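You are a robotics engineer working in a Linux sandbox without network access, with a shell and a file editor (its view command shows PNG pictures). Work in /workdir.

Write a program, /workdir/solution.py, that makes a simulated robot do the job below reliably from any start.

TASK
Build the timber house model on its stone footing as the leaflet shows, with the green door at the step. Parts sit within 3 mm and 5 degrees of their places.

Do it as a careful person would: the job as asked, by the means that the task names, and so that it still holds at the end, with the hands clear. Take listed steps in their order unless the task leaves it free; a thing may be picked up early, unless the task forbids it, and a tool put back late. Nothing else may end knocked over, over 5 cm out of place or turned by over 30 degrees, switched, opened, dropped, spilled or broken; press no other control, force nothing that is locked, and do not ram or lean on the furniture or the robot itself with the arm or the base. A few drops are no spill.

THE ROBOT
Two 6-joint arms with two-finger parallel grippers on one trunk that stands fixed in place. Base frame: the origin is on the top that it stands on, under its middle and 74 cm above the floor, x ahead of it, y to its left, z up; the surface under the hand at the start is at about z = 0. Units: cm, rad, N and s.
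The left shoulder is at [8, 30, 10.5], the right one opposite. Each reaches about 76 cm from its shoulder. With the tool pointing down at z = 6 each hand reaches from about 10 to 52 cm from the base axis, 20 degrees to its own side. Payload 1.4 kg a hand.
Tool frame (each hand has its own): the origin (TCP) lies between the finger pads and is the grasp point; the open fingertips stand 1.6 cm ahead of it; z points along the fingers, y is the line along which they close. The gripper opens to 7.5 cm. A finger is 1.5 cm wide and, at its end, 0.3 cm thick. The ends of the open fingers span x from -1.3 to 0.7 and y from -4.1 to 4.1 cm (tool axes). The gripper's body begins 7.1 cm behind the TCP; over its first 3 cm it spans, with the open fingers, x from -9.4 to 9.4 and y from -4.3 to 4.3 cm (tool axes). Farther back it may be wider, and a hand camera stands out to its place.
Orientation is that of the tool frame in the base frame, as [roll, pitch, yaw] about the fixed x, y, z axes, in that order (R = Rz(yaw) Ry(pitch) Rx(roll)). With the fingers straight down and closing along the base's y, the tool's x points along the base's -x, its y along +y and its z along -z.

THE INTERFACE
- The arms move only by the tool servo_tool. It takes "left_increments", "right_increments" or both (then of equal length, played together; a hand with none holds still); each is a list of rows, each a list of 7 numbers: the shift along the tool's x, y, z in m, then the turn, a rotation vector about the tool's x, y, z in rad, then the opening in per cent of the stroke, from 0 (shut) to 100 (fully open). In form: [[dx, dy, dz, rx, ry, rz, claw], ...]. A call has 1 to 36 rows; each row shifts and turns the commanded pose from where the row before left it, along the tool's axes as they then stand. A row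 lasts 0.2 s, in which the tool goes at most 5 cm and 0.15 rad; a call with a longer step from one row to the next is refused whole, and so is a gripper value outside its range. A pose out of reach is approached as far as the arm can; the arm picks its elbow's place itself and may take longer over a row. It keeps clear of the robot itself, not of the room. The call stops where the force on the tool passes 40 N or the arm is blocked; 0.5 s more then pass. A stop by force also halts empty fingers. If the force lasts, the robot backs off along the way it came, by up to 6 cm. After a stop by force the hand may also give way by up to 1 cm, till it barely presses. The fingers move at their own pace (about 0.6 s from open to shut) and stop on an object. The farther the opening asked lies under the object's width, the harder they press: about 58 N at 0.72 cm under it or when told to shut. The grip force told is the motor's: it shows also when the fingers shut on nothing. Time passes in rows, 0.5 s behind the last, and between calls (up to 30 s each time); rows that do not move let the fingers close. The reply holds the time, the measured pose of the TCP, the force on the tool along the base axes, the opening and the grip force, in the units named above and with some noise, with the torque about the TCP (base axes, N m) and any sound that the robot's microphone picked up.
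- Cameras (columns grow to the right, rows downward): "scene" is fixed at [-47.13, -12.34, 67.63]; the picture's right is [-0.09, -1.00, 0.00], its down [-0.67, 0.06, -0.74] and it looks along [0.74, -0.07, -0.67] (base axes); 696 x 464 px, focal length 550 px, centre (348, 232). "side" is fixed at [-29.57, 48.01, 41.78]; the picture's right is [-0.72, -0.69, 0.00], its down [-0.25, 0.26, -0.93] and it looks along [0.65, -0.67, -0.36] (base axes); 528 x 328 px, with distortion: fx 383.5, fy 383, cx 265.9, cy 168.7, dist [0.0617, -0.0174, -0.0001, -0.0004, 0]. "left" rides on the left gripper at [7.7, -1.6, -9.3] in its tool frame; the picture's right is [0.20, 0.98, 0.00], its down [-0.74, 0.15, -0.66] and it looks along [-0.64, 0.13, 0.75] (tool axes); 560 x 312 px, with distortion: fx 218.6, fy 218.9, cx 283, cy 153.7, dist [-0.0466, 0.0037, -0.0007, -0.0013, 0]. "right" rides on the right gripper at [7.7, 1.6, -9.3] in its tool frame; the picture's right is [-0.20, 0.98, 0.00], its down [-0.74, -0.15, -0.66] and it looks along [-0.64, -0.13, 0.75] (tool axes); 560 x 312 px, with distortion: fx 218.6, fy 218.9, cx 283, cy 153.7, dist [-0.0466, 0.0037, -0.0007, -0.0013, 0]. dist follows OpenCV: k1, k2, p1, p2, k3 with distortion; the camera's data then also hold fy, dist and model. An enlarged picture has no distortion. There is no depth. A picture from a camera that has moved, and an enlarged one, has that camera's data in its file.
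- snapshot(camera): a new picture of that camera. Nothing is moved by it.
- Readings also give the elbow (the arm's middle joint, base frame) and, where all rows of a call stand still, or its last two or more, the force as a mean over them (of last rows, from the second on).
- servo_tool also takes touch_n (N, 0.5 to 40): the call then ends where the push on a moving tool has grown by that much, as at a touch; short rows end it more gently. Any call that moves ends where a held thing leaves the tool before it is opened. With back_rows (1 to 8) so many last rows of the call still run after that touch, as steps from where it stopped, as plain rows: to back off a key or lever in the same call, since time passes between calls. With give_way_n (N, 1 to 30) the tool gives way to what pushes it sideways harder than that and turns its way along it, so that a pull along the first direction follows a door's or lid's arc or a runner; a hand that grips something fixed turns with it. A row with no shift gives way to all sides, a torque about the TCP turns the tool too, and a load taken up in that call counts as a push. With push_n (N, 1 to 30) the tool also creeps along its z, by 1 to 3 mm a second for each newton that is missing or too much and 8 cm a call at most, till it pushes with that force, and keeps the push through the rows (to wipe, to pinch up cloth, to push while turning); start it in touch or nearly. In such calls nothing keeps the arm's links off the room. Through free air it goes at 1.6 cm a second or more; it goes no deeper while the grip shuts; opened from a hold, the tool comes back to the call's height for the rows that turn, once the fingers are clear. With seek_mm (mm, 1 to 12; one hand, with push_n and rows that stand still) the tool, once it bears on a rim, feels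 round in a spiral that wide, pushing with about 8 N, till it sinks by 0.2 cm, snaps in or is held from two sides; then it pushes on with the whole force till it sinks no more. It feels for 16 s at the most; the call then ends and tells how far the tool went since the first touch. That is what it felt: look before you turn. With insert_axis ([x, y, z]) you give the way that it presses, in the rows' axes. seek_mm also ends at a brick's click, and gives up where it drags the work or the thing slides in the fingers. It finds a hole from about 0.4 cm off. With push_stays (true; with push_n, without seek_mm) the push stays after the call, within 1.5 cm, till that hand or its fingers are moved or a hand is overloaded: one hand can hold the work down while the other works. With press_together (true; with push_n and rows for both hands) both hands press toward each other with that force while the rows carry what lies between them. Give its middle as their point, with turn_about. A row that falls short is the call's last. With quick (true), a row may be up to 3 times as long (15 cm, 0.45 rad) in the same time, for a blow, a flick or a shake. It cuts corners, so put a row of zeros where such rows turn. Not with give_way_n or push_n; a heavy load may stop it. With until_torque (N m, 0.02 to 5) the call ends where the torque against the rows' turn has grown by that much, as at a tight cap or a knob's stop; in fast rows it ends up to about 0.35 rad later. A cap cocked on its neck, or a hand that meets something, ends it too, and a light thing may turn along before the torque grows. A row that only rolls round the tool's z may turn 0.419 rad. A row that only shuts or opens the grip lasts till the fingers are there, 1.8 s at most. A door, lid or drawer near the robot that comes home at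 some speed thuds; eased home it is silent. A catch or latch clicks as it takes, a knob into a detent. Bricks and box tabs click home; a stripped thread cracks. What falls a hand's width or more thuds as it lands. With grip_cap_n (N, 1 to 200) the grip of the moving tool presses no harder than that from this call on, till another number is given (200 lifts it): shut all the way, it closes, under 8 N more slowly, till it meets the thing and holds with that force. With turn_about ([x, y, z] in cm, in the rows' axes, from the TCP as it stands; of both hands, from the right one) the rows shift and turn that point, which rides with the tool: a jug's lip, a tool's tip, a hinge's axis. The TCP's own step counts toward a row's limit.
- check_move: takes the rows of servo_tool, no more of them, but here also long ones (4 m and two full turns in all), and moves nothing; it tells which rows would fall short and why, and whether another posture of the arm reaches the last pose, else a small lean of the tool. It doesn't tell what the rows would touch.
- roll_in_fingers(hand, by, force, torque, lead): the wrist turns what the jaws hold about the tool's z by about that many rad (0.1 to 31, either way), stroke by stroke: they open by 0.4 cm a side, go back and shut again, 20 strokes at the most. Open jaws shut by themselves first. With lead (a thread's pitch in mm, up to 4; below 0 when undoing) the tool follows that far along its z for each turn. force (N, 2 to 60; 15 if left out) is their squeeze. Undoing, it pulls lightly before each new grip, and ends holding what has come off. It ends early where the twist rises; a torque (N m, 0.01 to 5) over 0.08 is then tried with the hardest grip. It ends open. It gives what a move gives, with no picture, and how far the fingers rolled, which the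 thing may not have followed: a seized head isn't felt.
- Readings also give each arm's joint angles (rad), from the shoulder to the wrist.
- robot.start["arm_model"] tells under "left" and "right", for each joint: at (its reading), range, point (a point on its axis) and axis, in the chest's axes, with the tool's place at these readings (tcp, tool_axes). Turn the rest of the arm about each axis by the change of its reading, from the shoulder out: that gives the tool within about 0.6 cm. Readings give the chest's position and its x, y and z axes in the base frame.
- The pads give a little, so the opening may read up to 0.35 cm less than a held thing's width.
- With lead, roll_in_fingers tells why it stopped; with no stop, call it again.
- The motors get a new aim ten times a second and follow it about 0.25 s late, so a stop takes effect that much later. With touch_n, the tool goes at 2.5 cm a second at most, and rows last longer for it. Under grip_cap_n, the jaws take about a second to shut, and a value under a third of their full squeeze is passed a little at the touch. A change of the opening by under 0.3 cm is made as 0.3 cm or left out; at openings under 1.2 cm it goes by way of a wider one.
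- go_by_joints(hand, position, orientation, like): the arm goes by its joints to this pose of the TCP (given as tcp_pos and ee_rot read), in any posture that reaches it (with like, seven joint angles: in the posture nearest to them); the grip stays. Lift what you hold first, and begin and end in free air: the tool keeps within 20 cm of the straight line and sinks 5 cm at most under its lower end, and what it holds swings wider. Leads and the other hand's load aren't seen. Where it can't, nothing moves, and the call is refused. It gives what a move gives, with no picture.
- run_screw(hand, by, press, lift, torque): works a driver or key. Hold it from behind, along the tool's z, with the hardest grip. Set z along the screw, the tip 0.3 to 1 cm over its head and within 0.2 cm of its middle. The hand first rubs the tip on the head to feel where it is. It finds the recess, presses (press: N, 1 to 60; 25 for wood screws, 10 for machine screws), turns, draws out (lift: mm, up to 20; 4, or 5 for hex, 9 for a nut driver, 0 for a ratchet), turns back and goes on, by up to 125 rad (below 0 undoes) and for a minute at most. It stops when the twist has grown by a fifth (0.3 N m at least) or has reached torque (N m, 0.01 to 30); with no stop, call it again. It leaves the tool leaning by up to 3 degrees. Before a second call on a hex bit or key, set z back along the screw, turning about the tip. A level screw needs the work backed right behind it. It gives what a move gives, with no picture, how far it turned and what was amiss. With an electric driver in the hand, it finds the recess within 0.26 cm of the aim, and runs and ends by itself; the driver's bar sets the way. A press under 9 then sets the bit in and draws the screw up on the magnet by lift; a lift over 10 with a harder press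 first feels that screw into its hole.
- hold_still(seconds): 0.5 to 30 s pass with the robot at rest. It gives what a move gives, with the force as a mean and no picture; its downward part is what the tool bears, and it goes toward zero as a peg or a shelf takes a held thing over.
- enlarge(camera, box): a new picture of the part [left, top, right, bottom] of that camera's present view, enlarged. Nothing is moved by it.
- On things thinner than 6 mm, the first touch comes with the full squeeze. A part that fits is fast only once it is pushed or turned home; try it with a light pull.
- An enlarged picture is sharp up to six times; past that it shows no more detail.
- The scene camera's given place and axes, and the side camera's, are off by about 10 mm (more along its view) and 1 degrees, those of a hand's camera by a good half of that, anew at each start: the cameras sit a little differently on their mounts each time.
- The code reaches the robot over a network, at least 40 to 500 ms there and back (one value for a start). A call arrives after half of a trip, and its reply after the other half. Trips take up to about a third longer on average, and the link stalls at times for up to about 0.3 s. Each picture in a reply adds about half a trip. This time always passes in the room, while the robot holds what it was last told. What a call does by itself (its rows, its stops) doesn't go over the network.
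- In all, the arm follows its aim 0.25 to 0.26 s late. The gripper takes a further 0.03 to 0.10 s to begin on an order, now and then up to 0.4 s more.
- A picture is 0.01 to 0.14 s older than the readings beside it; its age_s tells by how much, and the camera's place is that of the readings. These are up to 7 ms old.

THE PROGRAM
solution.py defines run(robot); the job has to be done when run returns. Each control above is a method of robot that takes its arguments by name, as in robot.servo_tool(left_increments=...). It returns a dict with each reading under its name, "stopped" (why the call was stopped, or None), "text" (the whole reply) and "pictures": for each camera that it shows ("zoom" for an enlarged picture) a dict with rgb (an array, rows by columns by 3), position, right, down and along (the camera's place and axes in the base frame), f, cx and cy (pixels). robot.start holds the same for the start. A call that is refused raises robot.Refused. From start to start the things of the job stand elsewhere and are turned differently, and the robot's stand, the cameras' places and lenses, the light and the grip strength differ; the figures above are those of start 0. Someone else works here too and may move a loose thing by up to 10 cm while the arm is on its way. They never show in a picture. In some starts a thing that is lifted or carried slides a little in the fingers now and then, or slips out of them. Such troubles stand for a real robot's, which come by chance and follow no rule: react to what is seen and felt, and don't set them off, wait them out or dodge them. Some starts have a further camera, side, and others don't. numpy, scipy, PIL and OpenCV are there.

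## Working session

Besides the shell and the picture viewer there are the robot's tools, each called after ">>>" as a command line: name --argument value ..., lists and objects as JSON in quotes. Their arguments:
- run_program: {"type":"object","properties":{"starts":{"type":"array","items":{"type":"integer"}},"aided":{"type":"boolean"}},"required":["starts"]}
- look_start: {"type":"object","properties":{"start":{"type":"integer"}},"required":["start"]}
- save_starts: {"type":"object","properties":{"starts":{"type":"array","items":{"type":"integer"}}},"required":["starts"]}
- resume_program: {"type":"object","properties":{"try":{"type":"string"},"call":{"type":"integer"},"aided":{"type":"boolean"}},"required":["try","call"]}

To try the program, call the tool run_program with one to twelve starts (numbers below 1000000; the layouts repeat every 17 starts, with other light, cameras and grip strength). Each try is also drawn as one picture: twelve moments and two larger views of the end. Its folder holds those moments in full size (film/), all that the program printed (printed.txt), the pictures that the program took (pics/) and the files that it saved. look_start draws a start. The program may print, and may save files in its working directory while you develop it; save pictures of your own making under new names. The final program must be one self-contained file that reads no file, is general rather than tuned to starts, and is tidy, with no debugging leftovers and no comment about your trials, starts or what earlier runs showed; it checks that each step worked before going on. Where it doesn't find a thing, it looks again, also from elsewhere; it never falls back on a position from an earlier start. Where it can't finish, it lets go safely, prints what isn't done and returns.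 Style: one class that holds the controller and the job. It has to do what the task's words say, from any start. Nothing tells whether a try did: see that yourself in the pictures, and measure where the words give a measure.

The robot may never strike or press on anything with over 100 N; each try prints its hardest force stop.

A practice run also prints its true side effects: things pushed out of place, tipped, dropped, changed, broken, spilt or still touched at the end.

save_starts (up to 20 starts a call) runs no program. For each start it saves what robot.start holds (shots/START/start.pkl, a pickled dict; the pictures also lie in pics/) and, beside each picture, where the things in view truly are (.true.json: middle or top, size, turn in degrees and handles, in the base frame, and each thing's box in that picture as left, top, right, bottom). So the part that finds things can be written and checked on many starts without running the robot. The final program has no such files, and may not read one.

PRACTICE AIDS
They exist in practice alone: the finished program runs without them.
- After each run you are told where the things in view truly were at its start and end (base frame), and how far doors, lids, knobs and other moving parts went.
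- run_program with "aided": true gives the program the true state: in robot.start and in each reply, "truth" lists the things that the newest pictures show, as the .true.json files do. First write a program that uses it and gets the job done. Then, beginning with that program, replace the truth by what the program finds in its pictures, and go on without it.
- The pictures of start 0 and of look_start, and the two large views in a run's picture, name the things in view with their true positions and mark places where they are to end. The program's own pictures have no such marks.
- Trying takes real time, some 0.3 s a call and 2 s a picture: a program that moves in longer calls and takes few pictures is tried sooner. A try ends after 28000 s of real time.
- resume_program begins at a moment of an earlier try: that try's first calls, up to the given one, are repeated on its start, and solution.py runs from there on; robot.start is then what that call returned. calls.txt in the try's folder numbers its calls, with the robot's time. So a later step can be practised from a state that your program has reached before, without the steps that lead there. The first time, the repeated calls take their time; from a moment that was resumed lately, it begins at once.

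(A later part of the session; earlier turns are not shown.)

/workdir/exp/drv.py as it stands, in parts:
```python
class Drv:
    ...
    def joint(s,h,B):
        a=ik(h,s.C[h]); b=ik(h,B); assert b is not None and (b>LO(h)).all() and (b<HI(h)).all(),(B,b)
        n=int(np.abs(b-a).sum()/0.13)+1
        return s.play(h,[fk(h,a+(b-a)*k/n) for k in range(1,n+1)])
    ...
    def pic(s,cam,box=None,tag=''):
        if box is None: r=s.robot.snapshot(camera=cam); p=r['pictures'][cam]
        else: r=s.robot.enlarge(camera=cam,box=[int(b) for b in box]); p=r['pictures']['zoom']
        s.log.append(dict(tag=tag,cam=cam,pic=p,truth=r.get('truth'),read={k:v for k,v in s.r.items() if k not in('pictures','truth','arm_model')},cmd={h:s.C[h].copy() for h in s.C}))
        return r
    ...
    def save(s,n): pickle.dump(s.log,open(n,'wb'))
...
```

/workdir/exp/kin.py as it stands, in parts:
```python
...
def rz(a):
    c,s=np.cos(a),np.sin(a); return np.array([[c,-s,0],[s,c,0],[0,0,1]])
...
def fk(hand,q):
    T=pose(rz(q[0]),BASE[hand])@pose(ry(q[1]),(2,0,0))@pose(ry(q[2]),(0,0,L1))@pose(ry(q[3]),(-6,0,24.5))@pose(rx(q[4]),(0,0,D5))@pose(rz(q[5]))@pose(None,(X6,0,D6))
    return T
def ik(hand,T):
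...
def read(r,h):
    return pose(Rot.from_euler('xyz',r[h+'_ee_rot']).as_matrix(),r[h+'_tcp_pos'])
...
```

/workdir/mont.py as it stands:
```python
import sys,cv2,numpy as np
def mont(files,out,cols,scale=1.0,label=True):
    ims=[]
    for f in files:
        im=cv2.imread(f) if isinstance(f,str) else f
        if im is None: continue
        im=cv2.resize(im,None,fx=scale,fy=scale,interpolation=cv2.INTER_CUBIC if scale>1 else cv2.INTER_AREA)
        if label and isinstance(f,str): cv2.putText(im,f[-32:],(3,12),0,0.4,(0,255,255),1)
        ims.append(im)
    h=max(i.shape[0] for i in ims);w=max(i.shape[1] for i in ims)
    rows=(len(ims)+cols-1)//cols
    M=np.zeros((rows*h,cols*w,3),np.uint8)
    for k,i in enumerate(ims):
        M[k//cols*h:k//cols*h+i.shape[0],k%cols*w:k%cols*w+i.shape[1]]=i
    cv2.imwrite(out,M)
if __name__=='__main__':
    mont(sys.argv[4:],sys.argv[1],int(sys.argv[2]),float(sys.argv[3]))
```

>>> run_program --starts '[5]' --aided true

```text
start 5: the program crashed; ended at 311 s after 123 calls; force stops 1, the hardest at 40 N; side effects: none; picture: runs/006_start5/film.png
truly, at the start (base frame, cm): stone footing middle [35.6, 12.7, 1.3], turned -93.0 degrees; corner post middle [20.6, 30.3, 4.9], turned -70.0 degrees; corner post middle [35.2, 26.2, 4.9], turned 18.0 degrees; corner post middle [26.2, 39.1, 4.9], turned -106.0 degrees; corner post middle [27.9, 56.0, 4.9], turned 17.0 degrees; window wall middle [37.8, 41.6, 3.9], turned -8.0 degrees; end wall middle [37.1, 36.1, 3.9], turned -8.0 degrees; end wall middle [38.5, 47.0, 3.9], turned -8.0 degrees; door wall middle [39.3, 52.5, 3.9], turned -8.0 degrees; wall plate middle [20.1, 5.9, 0.5], turned -93.0 degrees; wall plate middle [24.7, -8.0, 0.5],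 turned -90.0 degrees; gable middle [38.8, -1.6, 2.3], turned -99.0 degrees; gable middle [40.5, -6.5, 2.3], turned -90.0 degrees; ridge beam middle [28.8, -9.8, 2.6], turned -84.0 degrees; roof middle [48.9, -20.4, 3.2], turned -102.0 degrees; chimney middle [28.4, -22.3, 1.5], turned -79.0 degrees
truly, at the end (base frame, cm): stone footing middle [35.6, 12.7, 1.3], turned -93.0 degrees; corner post middle [20.8, 30.6, 4.9], turned -70.0 degrees; corner post middle [35.2, 26.2, 4.9], turned 18.0 degrees; corner post middle [26.2, 39.1, 4.9], turned -106.0 degrees; corner post middle [27.9, 56.0, 4.9], turned 17.0 degrees; window wall middle [37.7, 41.2, 3.9], turned -8.0 degrees; end wall middle [37.8, 35.7, 3.9], turned -8.0 degrees; end wall middle [38.5, 46.6, 3.9], turned -8.0 degrees; door wall middle [39.3, 52.1, 3.9], turned -8.0 degrees; wall plate middle [20.1, 5.9, 0.5], turned -93.0 degrees; wall plate middle [24.7, -8.0, 0.5], turned -90.0 degrees; gable middle [38.8, -1.6, 2.3], turned -99.0 degrees; gable middle [40.5, -6.5, 2.3], turned -90.0 degrees; ridge beam middle [28.9, -9.8, 2.6], turned -84.0 degrees; roof middle [48.9, -20.4, 3.2], turned -102.0 degrees; chimney middle [28.4, -22.3, 1.5], turned -79.0 degrees
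post 1.95
wall 0.53
STOP stopped in row 1 (right hand): the force on the tool passed its limit at 40 N (the readings are from after the stop); the commanded pose is now the measured one
ridge 0.56
Traceback (most recent call last):
  File "solution.py", line 148, in run
    show('right',tool(at(P('gable',1),(0,0,2.6)),0),'gable',(0,0,2),[10],40)
    ~~~~^^^^^^^^^^^^^^^^^^^^^^^^^^^^^^^^^^^^^^^^^^^^^^^^^^^^^^^^^^^^^^^^^^^^
  File "solution.py", line 126, in show
    d.joint(h,HOME[h]); d.grip(h,close); A=cmd(h,pose(None,(0,0,6))@G); d.joint(h,cmd(h,pose(None,(0,0,max(6,12-G[2,3])))@G)); d.line(h,A); d.line(h,cmd(h,G)); d.settle(h,cmd(h,G))
                                                                        ~~~~~~~^^^^^^^^^^^^^^^^^^^^^^^^^^^^^^^^^^^^^^^^^^^^^^
  File "solution.py", line 60, in joint
    a=ik(h,s.C[h]); b=ik(h,B); assert b is not None and (b>LO(h)).all() and (b<HI(h)).all(),(B,b)
                                      ^^^^^^^^^^^^^^^^^^^^^^^^^^^^^^^^^^^^^^^^^^^^^^^^^^^^^
AssertionError: (array([[-9.99715882e-01, -3.38695290e-03,  2.35941326e-02,
         4.16303443e+01],
       [-2.00895033e-03,  9.98303787e-01,  5.81851587e-02,
        -5.93851622e+00],
       [-2.37511823e-02,  5.81212279e-02, -9.98026956e-01,
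         1.16305974e+01],
       [ 0.00000000e+00,  0.00000000e+00,  0.00000000e+00,
         1.00000000e+00]]), array([ 0.5277304 ,  0.82283895,  0.69628555,  1.57272627, -0.03839724,
        0.52598507]))
```

```bash
cd /workdir; cd runs/006_start5/pics; ls *zoom.png | wc -l; python3 ../../../mont.py ../../../v/a.png 3 0.9 $(ls *zoom.png | sed -n 1,15p); python3 ../../../mont.py ../../../v/b.png 3 0.9 $(ls *zoom.png | sed -n 16,30p)
```

```text
28
```

View /workdir/v/a.png

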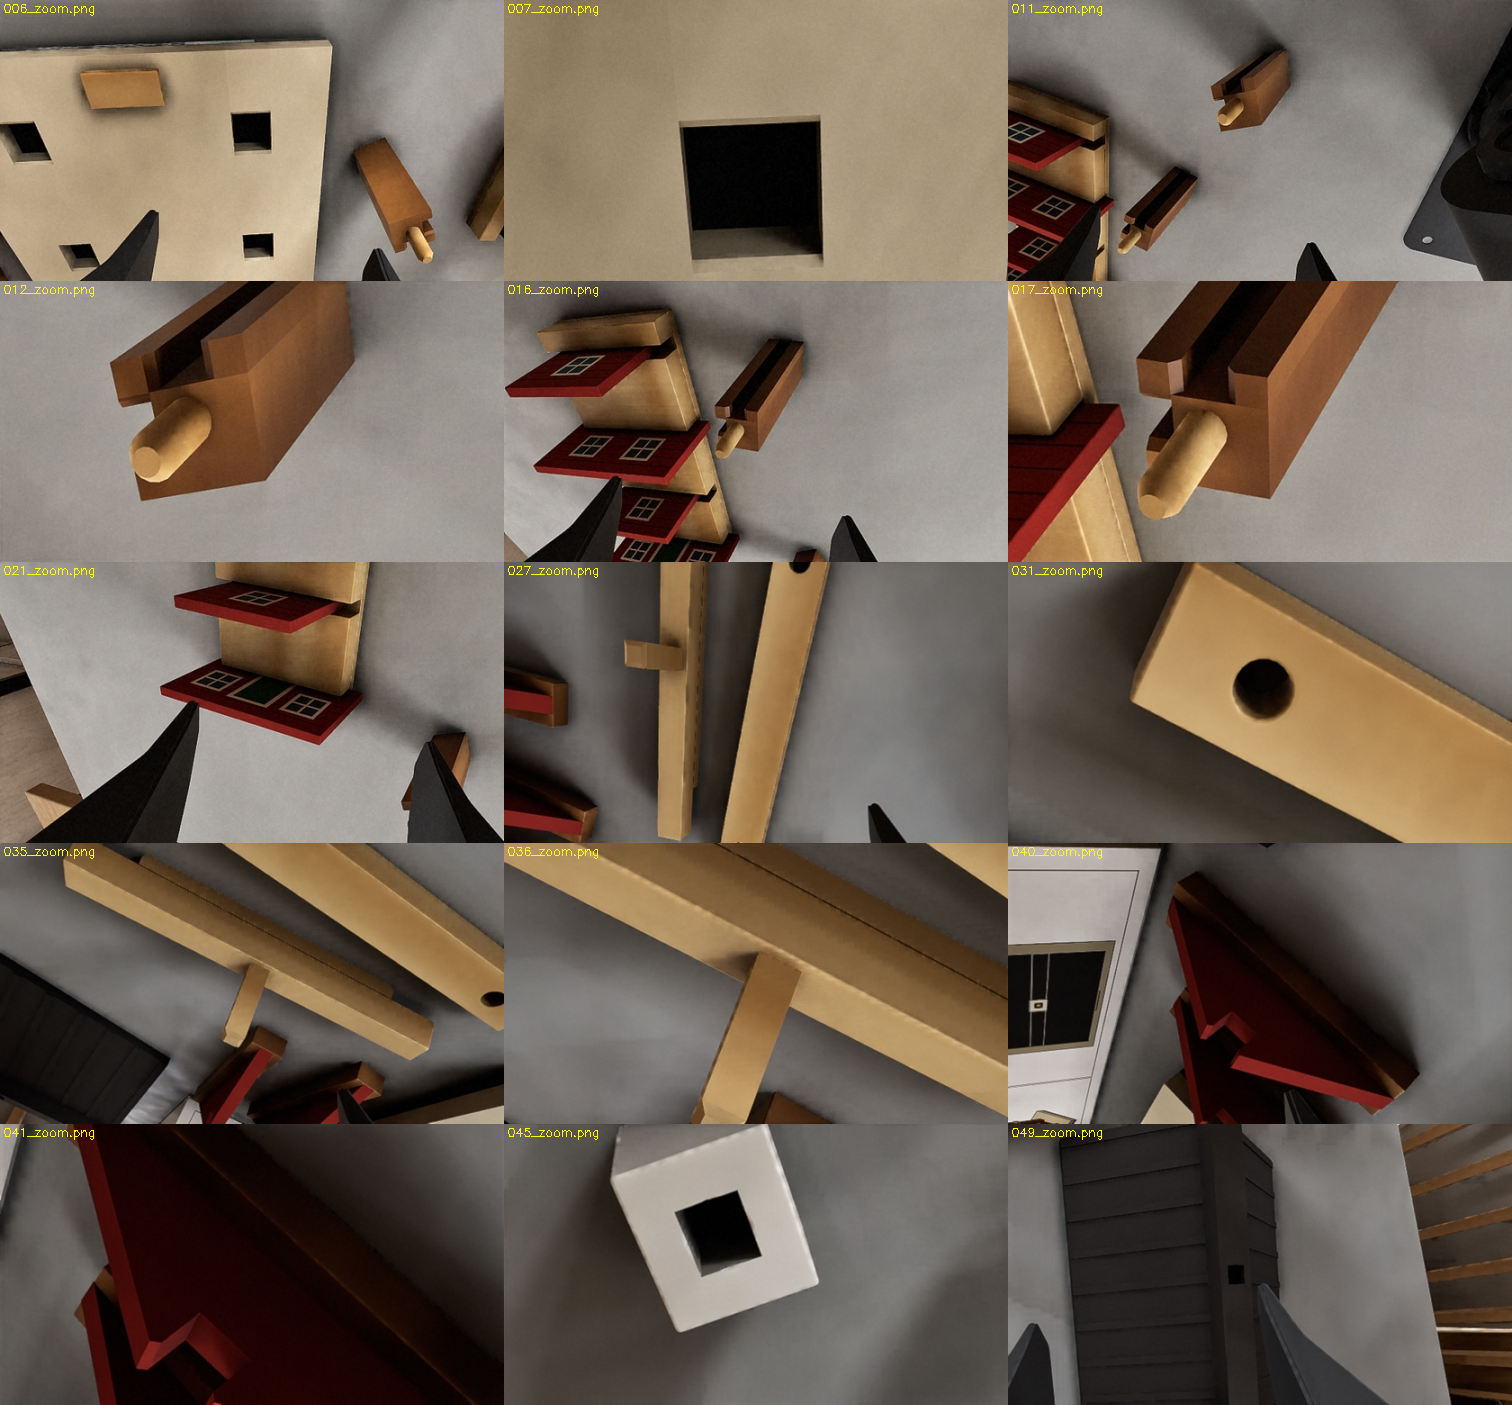

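View /workdir/v/b.png

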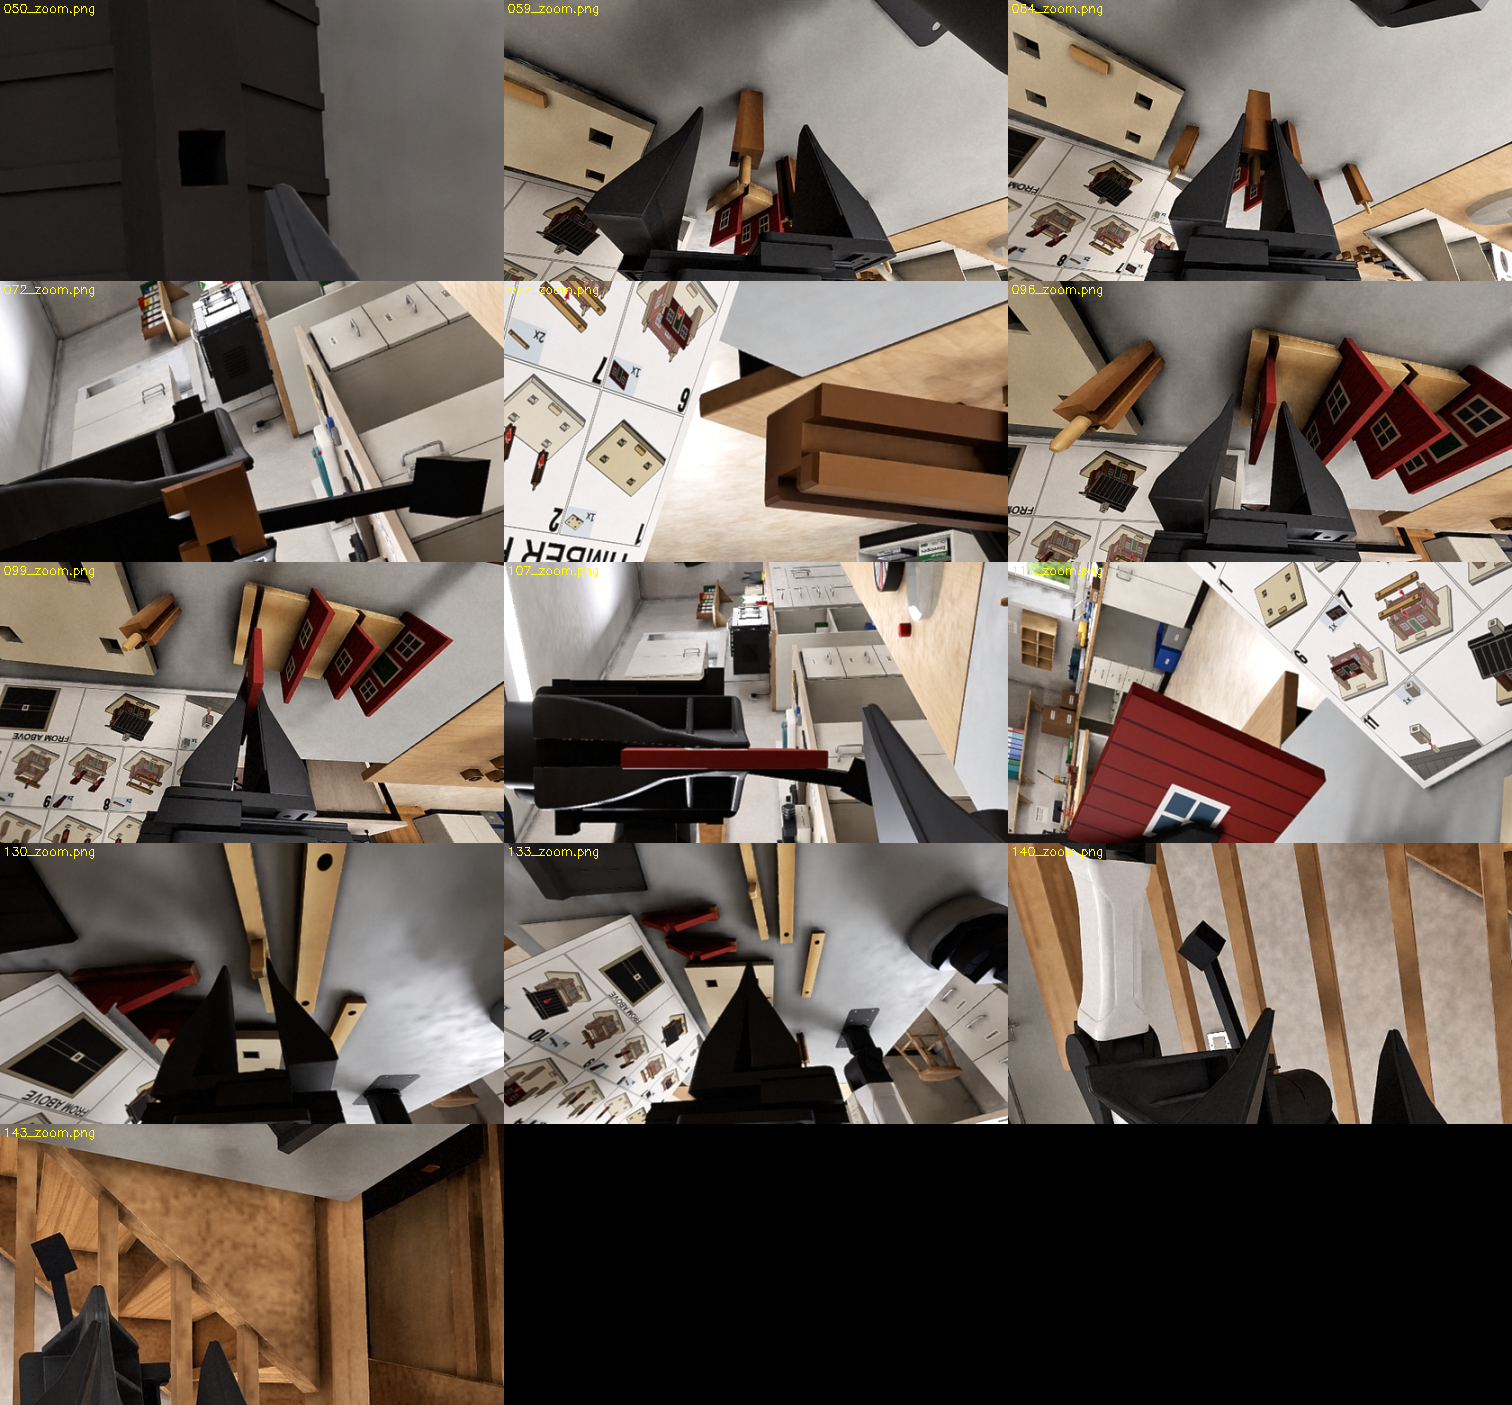

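```bash
cd /workdir; cat > exp/e4.py <<'E'
def run(robot):
    d=Drv(robot)
    for h,sg in (('left',1),('right',-1)):
        q=ik(h,d.C[h]); q[1:4]=[-0.2,1.3,1.2]; d.joint(h,fk(h,q)); q[0]=sg*2.2; d.joint(h,fk(h,q))
    for cam in ['scene','side']:
        if cam not in robot.start['pictures']: continue
        r=d.pic(cam,None,'wide'); H,W=r['pictures'][cam]['rgb'].shape[:2]; seen={}
        for t in r['truth']:
            n=t['name']; b=t.get('box')
            if b is None or seen.get(n,0)>=2: continue
            seen[n]=seen.get(n,0)+1
            u,v=(b[0]+b[2])/2,(b[1]+b[3])/2; hh=max((b[3]-b[1])/2+6,((b[2]-b[0])/2+6)*H/W,H/12); ww=hh*W/H
            if hh>H/2: continue
            u=np.clip(u,ww,W-ww); v=np.clip(v,hh,H-hh); d.pic(cam,[u-ww,v-hh,u+ww,v+hh],t)
    d.save('log.pkl')
E
cat exp/kin.py exp/drv.py exp/e4.py > solution.py
```

```text
(no output)
```

>>> run_program --starts '[5,8,13,15]' --aided true

```text
start 5: the program ran to its end; ended at 13 s after 6 calls; force stops 1, the hardest at 49 N; side effects: none; picture: runs/007_start5/film.png
truly, at the start (base frame, cm): stone footing middle [35.6, 12.7, 1.3], turned -93.0 degrees; corner post middle [20.6, 30.3, 4.9], turned -70.0 degrees; corner post middle [35.2, 26.2, 4.9], turned 18.0 degrees; corner post middle [26.2, 39.1, 4.9], turned -106.0 degrees; corner post middle [27.9, 56.0, 4.9], turned 17.0 degrees; window wall middle [37.8, 41.6, 3.9], turned -8.0 degrees; end wall middle [37.1, 36.1, 3.9], turned -8.0 degrees; end wall middle [38.5, 47.0, 3.9], turned -8.0 degrees; door wall middle [39.3, 52.5, 3.9], turned -8.0 degrees; wall plate middle [20.1, 5.9, 0.5], turned -93.0 degrees; wall plate middle [24.7, -8.0, 0.5], turned -90.0 degrees; gable middle [38.8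, -1.6, 2.3], turned -99.0 degrees; gable middle [40.5, -6.5, 2.3], turned -90.0 degrees; ridge beam middle [28.8, -9.8, 2.6], turned -84.0 degrees; roof middle [48.9, -20.4, 3.2], turned -102.0 degrees; chimney middle [28.4, -22.3, 1.5], turned -79.0 degrees
truly, at the end (base frame, cm): stone footing middle [35.6, 12.7, 1.3], turned -93.0 degrees; corner post middle [20.6, 30.3, 4.9], turned -70.0 degrees; corner post middle [35.2, 26.2, 4.9], turned 18.0 degrees; corner post middle [26.2, 39.1, 4.9], turned -106.0 degrees; corner post middle [27.9, 56.0, 4.9], turned 17.0 degrees; window wall middle [37.8, 41.6, 3.9], turned -8.0 degrees; end wall middle [37.1, 36.1, 3.9], turned -8.0 degrees; end wall middle [38.5, 47.0, 3.9], turned -8.0 degrees; door wall middle [39.3, 52.5, 3.9], turned -8.0 degrees; wall plate middle [20.1, 5.9, 0.5], turned -93.0 degrees; wall plate middle [24.7, -8.0, 0.5], turned -90.0 degrees; gable middle [38.8, -1.6, 2.3], turned -99.0 degrees; gable middle [40.5, -6.5, 2.3], turned -90.0 degrees; ridge beam middle [28.8, -9.8, 2.6], turned -84.0 degrees; roof middle [48.9, -20.4, 3.2], turned -102.0 degrees; chimney middle [28.4, -22.3, 1.5], turned -79.0 degrees
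STOP stopped in row 10 (right hand): the force on the tool passed its limit at 49 N (the readings are from after the stop); the commanded pose is now the measured one

start 8: the program ran to its end; ended at 10 s after 6 calls; force stops 1, the hardest at 52 N; side effects: none; picture: runs/007_start8/film.png
truly, at the start (base frame, cm): stone footing middle [37.2, 15.1, 1.3], turned -85.0 degrees; corner post middle [34.5, 34.0, 4.9], turned -72.0 degrees; corner post middle [20.2, 27.1, 4.9], turned 6.0 degrees; corner post middle [20.3, 35.4, 4.9], turned -111.0 degrees; corner post middle [14.6, 39.4, 4.9], turned 16.0 degrees; window wall middle [44.0, 38.6, 3.9], turned 4.0 degrees; end wall middle [44.4, 33.2, 3.9], turned 4.0 degrees; end wall middle [43.6, 44.1, 3.9], turned 4.0 degrees; door wall middle [43.2, 49.6, 3.9], turned 4.0 degrees; wall plate middle [19.1, -0.8, 0.5], turned -81.0 degrees; wall plate middle [24.5, -6.6, 0.5], turned -95.0 degrees; gable middle [40.1, 0.6, 2.3], turned -96.0 degrees; gable middle [38.8, -8.1, 2.3], turned -56.0 degrees; ridge beam middle [29.6, -8.6, 2.6], turned -100.0 degrees; roof middle [41.6, -22.6, 3.2], turned -88.0 degrees; chimney middle [22.4, -22.0, 1.5], turned -110.0 degrees
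truly, at the end (base frame, cm): stone footing middle [37.2, 15.1, 1.3], turned -85.0 degrees; corner post middle [34.5, 34.0, 4.9], turned -72.0 degrees; corner post middle [20.2, 27.1, 4.9], turned 6.0 degrees; corner post middle [20.3, 35.4, 4.9], turned -111.0 degrees; corner post middle [14.6, 39.4, 4.9], turned 16.0 degrees; window wall middle [44.0, 38.6, 3.9], turned 4.0 degrees; end wall middle [44.4, 33.2, 3.9], turned 4.0 degrees; end wall middle [43.6, 44.1, 3.9], turned 4.0 degrees; door wall middle [43.2, 49.6, 3.9], turned 4.0 degrees; wall plate middle [19.1, -0.8, 0.5], turned -81.0 degrees; wall plate middle [24.5, -6.6, 0.5], turned -95.0 degrees; gable middle [40.1, 0.6, 2.3], turned -96.0 degrees; gable middle [38.8, -8.1, 2.3], turned -56.0 degrees; ridge beam middle [29.6, -8.6, 2.6], turned -100.0 degrees; roof middle [41.6, -22.6, 3.2], turned -88.0 degrees; chimney middle [22.4, -22.0, 1.5], turned -110.0 degrees
STOP stopped in row 10 (right hand): the force on the tool passed its limit at 52 N (the readings are from after the stop); the commanded pose is now the measured one

start 13: the program ran to its end; ended at 10 s after 6 calls; force stops 1, the hardest at 41 N; side effects: none; picture: runs/007_start13/film.png
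truly, at the start (base frame, cm): stone footing middle [37.9, 17.7, 1.3], turned -98.0 degrees; corner post middle [23.1, 25.1, 4.9], turned -96.0 degrees; corner post middle [20.8, 31.6, 4.9], turned -15.0 degrees; corner post middle [27.4, 46.5, 4.9], turned -97.0 degrees; corner post middle [20.8, 38.2, 4.9], turned -10.0 degrees; window wall middle [39.1, 42.2, 3.9], turned -2.0 degrees; end wall middle [38.9, 36.7, 3.9], turned -2.0 degrees; end wall middle [39.3, 47.7, 3.9], turned -2.0 degrees; door wall middle [39.5, 53.2, 3.9], turned -2.0 degrees; wall plate middle [18.3, -13.1, 0.5], turned -89.0 degrees; wall plate middle [26.3, -6.4, 0.5], turned -82.0 degrees; gable middle [40.9, -0.2, 2.3], turned -84.0 degrees; gable middle [39.0, -6.0, 2.3], turned -105.0 degrees; ridge beam middle [30.7, -4.7, 2.6], turned -90.0 degrees; roof middle [45.7, -20.5, 3.2], turned -87.0 degrees; chimney middle [32.7, -25.9, 1.5], turned -124.0 degrees
truly, at the end (base frame, cm): stone footing middle [37.9, 17.7, 1.3], turned -98.0 degrees; corner post middle [23.1, 25.1, 4.9], turned -96.0 degrees; corner post middle [20.8, 31.6, 4.9], turned -15.0 degrees; corner post middle [27.4, 46.5, 4.9], turned -97.0 degrees; corner post middle [20.8, 38.2, 4.9], turned -10.0 degrees; window wall middle [39.1, 42.2, 3.9], turned -2.0 degrees; end wall middle [38.9, 36.7, 3.9], turned -2.0 degrees; end wall middle [39.3, 47.7, 3.9], turned -2.0 degrees; door wall middle [39.5, 53.2, 3.9], turned -2.0 degrees; wall plate middle [18.3, -13.1, 0.5], turned -89.0 degrees; wall plate middle [26.3, -6.4, 0.5], turned -82.0 degrees; gable middle [40.9, -0.2, 2.3], turned -84.0 degrees; gable middle [39.0, -6.0, 2.3], turned -105.0 degrees; ridge beam middle [30.7, -4.7, 2.6], turned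 -90.0 degrees; roof middle [45.7, -20.5, 3.2], turned -87.0 degrees; chimney middle [32.7, -25.9, 1.5], turned -124.0 degrees
STOP stopped in row 11 (right hand): the force on the tool passed its limit at 41 N (the readings are from after the stop); the commanded pose is now the measured one

start 15: the program ran to its end; ended at 14 s after 6 calls; force stops 0; side effects: none; picture: runs/007_start15/film.png
truly, at the start (base frame, cm): stone footing middle [40.3, -2.6, 1.3], turned -90.0 degrees; corner post middle [21.6, 13.8, 4.9], turned -104.0 degrees; corner post middle [22.9, 18.8, 4.9], turned 31.0 degrees; corner post middle [13.1, 18.6, 4.9], turned -112.0 degrees; corner post middle [18.9, 32.2, 4.9], turned 7.0 degrees; window wall middle [40.9, 20.2, 3.9], turned -13.0 degrees; end wall middle [39.7, 14.9, 3.9], turned -13.0 degrees; end wall middle [42.2, 25.6, 3.9], turned -13.0 degrees; door wall middle [43.5, 30.9, 3.9], turned -13.0 degrees; wall plate middle [20.0, -18.7, 0.5], turned -97.0 degrees; wall plate middle [24.7, -28.0, 0.5], turned -90.0 degrees; gable middle [39.3, -21.8, 2.3], turned -81.0 degrees; gable middle [39.1, -28.2, 2.3], turned -94.0 degrees; ridge beam middle [30.0, -26.1, 2.6], turned -88.0 degrees; roof middle [45.1, -41.4, 3.2], turned -78.0 degrees; chimney middle [30.9, -38.2, 1.5], turned -111.0 degrees
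truly, at the end (base frame, cm): stone footing middle [40.3, -2.6, 1.3], turned -90.0 degrees; corner post middle [21.6, 13.8, 4.9], turned -104.0 degrees; corner post middle [13.1, 18.6, 4.9], turned -112.0 degrees; corner post middle [18.9, 32.2, 4.9], turned 7.0 degrees; window wall middle [40.9, 20.2, 3.9], turned -13.0 degrees; end wall middle [39.7, 14.9, 3.9], turned -13.0 degrees; end wall middle [42.2, 25.6, 3.9], turned -13.0 degrees; door wall middle [43.5, 30.9, 3.9], turned -13.0 degrees; wall plate middle [20.0, -18.7, 0.5], turned -97.0 degrees; wall plate middle [24.7, -28.0, 0.5], turned -90.0 degrees; gable middle [39.3, -21.8, 2.3], turned -81.0 degrees; gable middle [39.1, -28.2, 2.3], turned -94.0 degrees; ridge beam middle [30.0, -26.1, 2.6], turned -88.0 degrees; roof middle [45.1, -41.4, 3.2], turned -78.0 degrees; chimney middle [30.9, -38.2, 1.5], turned -111.0 degrees
```

```bash
cd /workdir; python3 mont.py v/a.png 3 0.62 runs/007_start{5,8,13}/film/11*.png runs/007_start{5,8,13}/pics/*side.png
python3 - <<'E'
import re
s=open('exp/e4.py').read()
s=s.replace("q[0]=sg*2.2","q[0]=1.4 if sg>0 else -0.7")
s=s.replace("n=t['name']; b=t.get('box')","""n=t['name']; p=r['pictures'][cam]; X=(np.array(list(__import__('itertools').product((-.5,.5),repeat=3)))*t['size']+np.sign(np.array(list(__import__('itertools').product((-.5,.5),repeat=3))))*1.0)@rz(np.radians(t['yaw'])).T+t['centre']-p['position']
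            U=np.c_[X@p['right'],X@p['down']]/(X@p['along'])[:,None]*p['f']+[p['cx'],p['cy']]; b=[*U.min(0),*U.max(0)]""")
open('exp/e4.py','w').write(s)
E
cat exp/kin.py exp/drv.py exp/e4.py > solution.py
```

```text
(no output)
```

View /workdir/v/a.png

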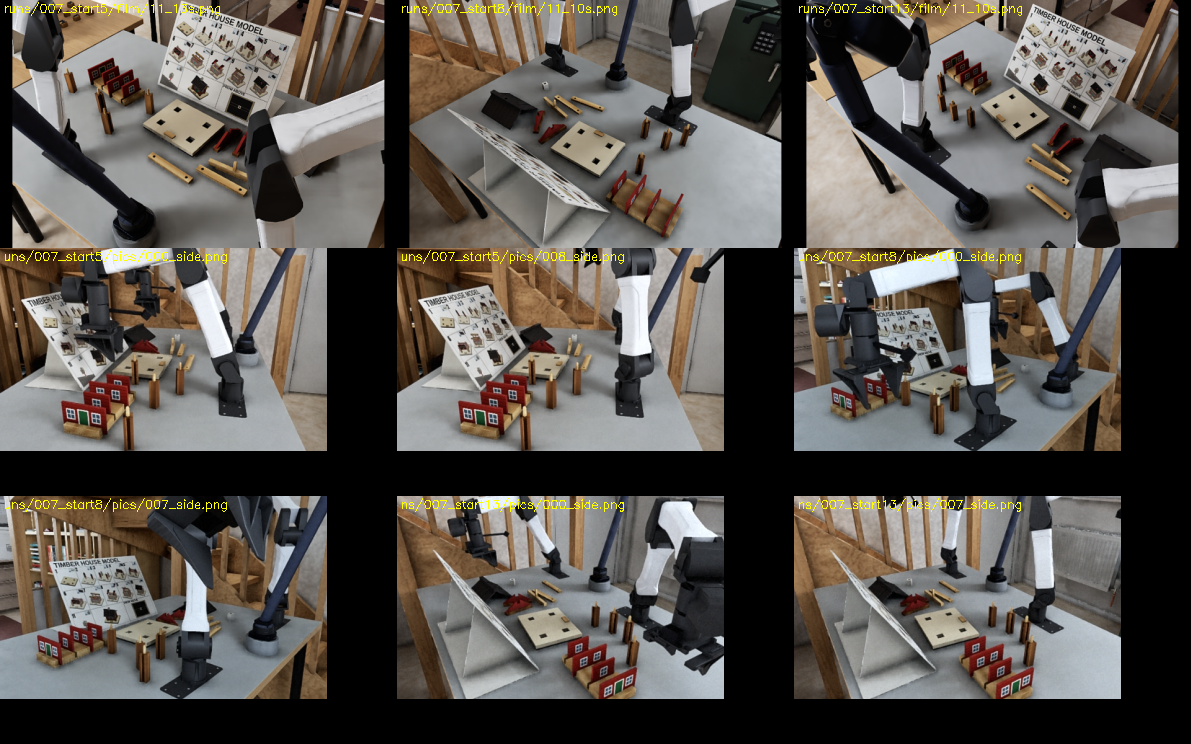

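>>> run_program --starts '[5,8,13]' --aided true

```text
start 5: the program ran to its end; ended at 27 s after 34 calls; force stops 0; side effects: none; picture: runs/008_start5/film.png
truly, at the start (base frame, cm): stone footing middle [35.6, 12.7, 1.3], turned -93.0 degrees; corner post middle [20.6, 30.3, 4.9], turned -70.0 degrees; corner post middle [35.2, 26.2, 4.9], turned 18.0 degrees; corner post middle [26.2, 39.1, 4.9], turned -106.0 degrees; corner post middle [27.9, 56.0, 4.9], turned 17.0 degrees; window wall middle [37.8, 41.6, 3.9], turned -8.0 degrees; end wall middle [37.1, 36.1, 3.9], turned -8.0 degrees; end wall middle [38.5, 47.0, 3.9], turned -8.0 degrees; door wall middle [39.3, 52.5, 3.9], turned -8.0 degrees; wall plate middle [20.1, 5.9, 0.5], turned -93.0 degrees; wall plate middle [24.7, -8.0, 0.5], turned -90.0 degrees; gable middle [38.8, -1.6, 2.3], turned -99.0 degrees; gable middle [40.5, -6.5, 2.3], turned -90.0 degrees; ridge beam middle [28.8, -9.8, 2.6], turned -84.0 degrees; roof middle [48.9, -20.4, 3.2], turned -102.0 degrees; chimney middle [28.4, -22.3, 1.5], turned -79.0 degrees
truly, at the end (base frame, cm): stone footing middle [35.6, 12.7, 1.3], turned -93.0 degrees; corner post middle [20.6, 30.3, 4.9], turned -70.0 degrees; corner post middle [35.2, 26.2, 4.9], turned 18.0 degrees; corner post middle [26.2, 39.1, 4.9], turned -106.0 degrees; corner post middle [27.9, 56.0, 4.9], turned 17.0 degrees; window wall middle [37.8, 41.6, 3.9], turned -8.0 degrees; end wall middle [37.1, 36.1, 3.9], turned -8.0 degrees; end wall middle [38.5, 47.0, 3.9], turned -8.0 degrees; door wall middle [39.3, 52.5, 3.9], turned -8.0 degrees; wall plate middle [20.1, 5.9, 0.5], turned -93.0 degrees; wall plate middle [24.7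, -8.0, 0.5], turned -90.0 degrees; gable middle [38.8, -1.6, 2.3], turned -99.0 degrees; gable middle [40.5, -6.5, 2.3], turned -90.0 degrees; ridge beam middle [28.8, -9.8, 2.6], turned -84.0 degrees; roof middle [48.9, -20.4, 3.2], turned -102.0 degrees; chimney middle [28.4, -22.3, 1.5], turned -79.0 degrees

start 8: the program ran to its end; ended at 11 s after 34 calls; force stops 0; side effects: none; picture: runs/008_start8/film.png
truly, at the start (base frame, cm): stone footing middle [37.2, 15.1, 1.3], turned -85.0 degrees; corner post middle [34.5, 34.0, 4.9], turned -72.0 degrees; corner post middle [20.2, 27.1, 4.9], turned 6.0 degrees; corner post middle [20.3, 35.4, 4.9], turned -111.0 degrees; corner post middle [14.6, 39.4, 4.9], turned 16.0 degrees; window wall middle [44.0, 38.6, 3.9], turned 4.0 degrees; end wall middle [44.4, 33.2, 3.9], turned 4.0 degrees; end wall middle [43.6, 44.1, 3.9], turned 4.0 degrees; door wall middle [43.2, 49.6, 3.9], turned 4.0 degrees; wall plate middle [19.1, -0.8, 0.5], turned -81.0 degrees; wall plate middle [24.5, -6.6, 0.5], turned -95.0 degrees; gable middle [40.1, 0.6, 2.3], turned -96.0 degrees; gable middle [38.8, -8.1, 2.3], turned -56.0 degrees; ridge beam middle [29.6, -8.6, 2.6], turned -100.0 degrees; roof middle [41.6, -22.6, 3.2], turned -88.0 degrees; chimney middle [22.4, -22.0, 1.5], turned -110.0 degrees
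truly, at the end (base frame, cm): stone footing middle [37.2, 15.1, 1.3], turned -85.0 degrees; corner post middle [34.5, 34.0, 4.9], turned -72.0 degrees; corner post middle [20.2, 27.1, 4.9], turned 6.0 degrees; corner post middle [20.3, 35.4, 4.9], turned -111.0 degrees; corner post middle [14.6, 39.4, 4.9], turned 16.0 degrees; window wall middle [44.0, 38.6, 3.9], turned 4.0 degrees; end wall middle [44.4, 33.2, 3.9], turned 4.0 degrees; end wall middle [43.6, 44.1, 3.9], turned 4.0 degrees; door wall middle [43.2, 49.6, 3.9], turned 4.0 degrees; wall plate middle [19.1, -0.8, 0.5], turned -81.0 degrees; wall plate middle [24.5, -6.6, 0.5], turned -95.0 degrees; gable middle [40.1, 0.6, 2.3], turned -96.0 degrees; gable middle [38.8, -8.1, 2.3], turned -56.0 degrees; ridge beam middle [29.6, -8.6, 2.6], turned -100.0 degrees; roof middle [41.6, -22.6, 3.2], turned -88.0 degrees; chimney middle [22.4, -22.0, 1.5], turned -110.0 degrees

start 13: the program ran to its end; ended at 16 s after 34 calls; force stops 0; side effects: none; picture: runs/008_start13/film.png
truly, at the start (base frame, cm): stone footing middle [37.9, 17.7, 1.3], turned -98.0 degrees; corner post middle [23.1, 25.1, 4.9], turned -96.0 degrees; corner post middle [20.8, 31.6, 4.9], turned -15.0 degrees; corner post middle [27.4, 46.5, 4.9], turned -97.0 degrees; corner post middle [20.8, 38.2, 4.9], turned -10.0 degrees; window wall middle [39.1, 42.2, 3.9], turned -2.0 degrees; end wall middle [38.9, 36.7, 3.9], turned -2.0 degrees; end wall middle [39.3, 47.7, 3.9], turned -2.0 degrees; door wall middle [39.5, 53.2, 3.9], turned -2.0 degrees; wall plate middle [18.3, -13.1, 0.5], turned -89.0 degrees; wall plate middle [26.3, -6.4, 0.5], turned -82.0 degrees; gable middle [40.9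, -0.2, 2.3], turned -84.0 degrees; gable middle [39.0, -6.0, 2.3], turned -105.0 degrees; ridge beam middle [30.7, -4.7, 2.6], turned -90.0 degrees; roof middle [45.7, -20.5, 3.2], turned -87.0 degrees; chimney middle [32.7, -25.9, 1.5], turned -124.0 degrees
truly, at the end (base frame, cm): stone footing middle [37.9, 17.7, 1.3], turned -98.0 degrees; corner post middle [23.1, 25.1, 4.9], turned -96.0 degrees; corner post middle [20.8, 31.6, 4.9], turned -15.0 degrees; corner post middle [27.4, 46.5, 4.9], turned -97.0 degrees; corner post middle [20.8, 38.2, 4.9], turned -10.0 degrees; window wall middle [39.1, 42.2, 3.9], turned -2.0 degrees; end wall middle [38.9, 36.7, 3.9], turned -2.0 degrees; end wall middle [39.3, 47.7, 3.9], turned -2.0 degrees; door wall middle [39.5, 53.2, 3.9], turned -2.0 degrees; wall plate middle [18.3, -13.1, 0.5], turned -89.0 degrees; wall plate middle [26.3, -6.4, 0.5], turned -82.0 degrees; gable middle [40.9, -0.2, 2.3], turned -84.0 degrees; gable middle [39.0, -6.0, 2.3], turned -105.0 degrees; ridge beam middle [30.7, -4.7, 2.6], turned -90.0 degrees; roof middle [45.7, -20.5, 3.2], turned -87.0 degrees; chimney middle [32.7, -25.9, 1.5], turned -124.0 degrees
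```

```bash
cd /workdir; python3 - <<'E'
import pickle,glob,cv2
from mont import mont
ims=[]
for r in sorted(glob.glob('runs/008*')):
    L=pickle.load(open(r+'/log.pkl','rb')); print(r,len(L))
    for e in L:
        if e['tag']!='wide' and ((e['tag']['name'] in('roof',)) or (e['cam']=='side' and e['tag']['name'] in('gable','ridge beam','door wall') and r.endswith(('5','13')))): ims.append(cv2.resize(e['pic']['rgb'][...,::-1],None,fx=500/e['pic']['rgb'].shape[1],fy=500/e['pic']['rgb'].shape[1]))
mont([cv2.LUT(i,((__import__('numpy').arange(256)/255)**0.65*255).astype('uint8')) for i in ims[:12]],'v/a.png',3)
E
```

```text
runs/008_start13 30
runs/008_start5 30
runs/008_start8 30
```

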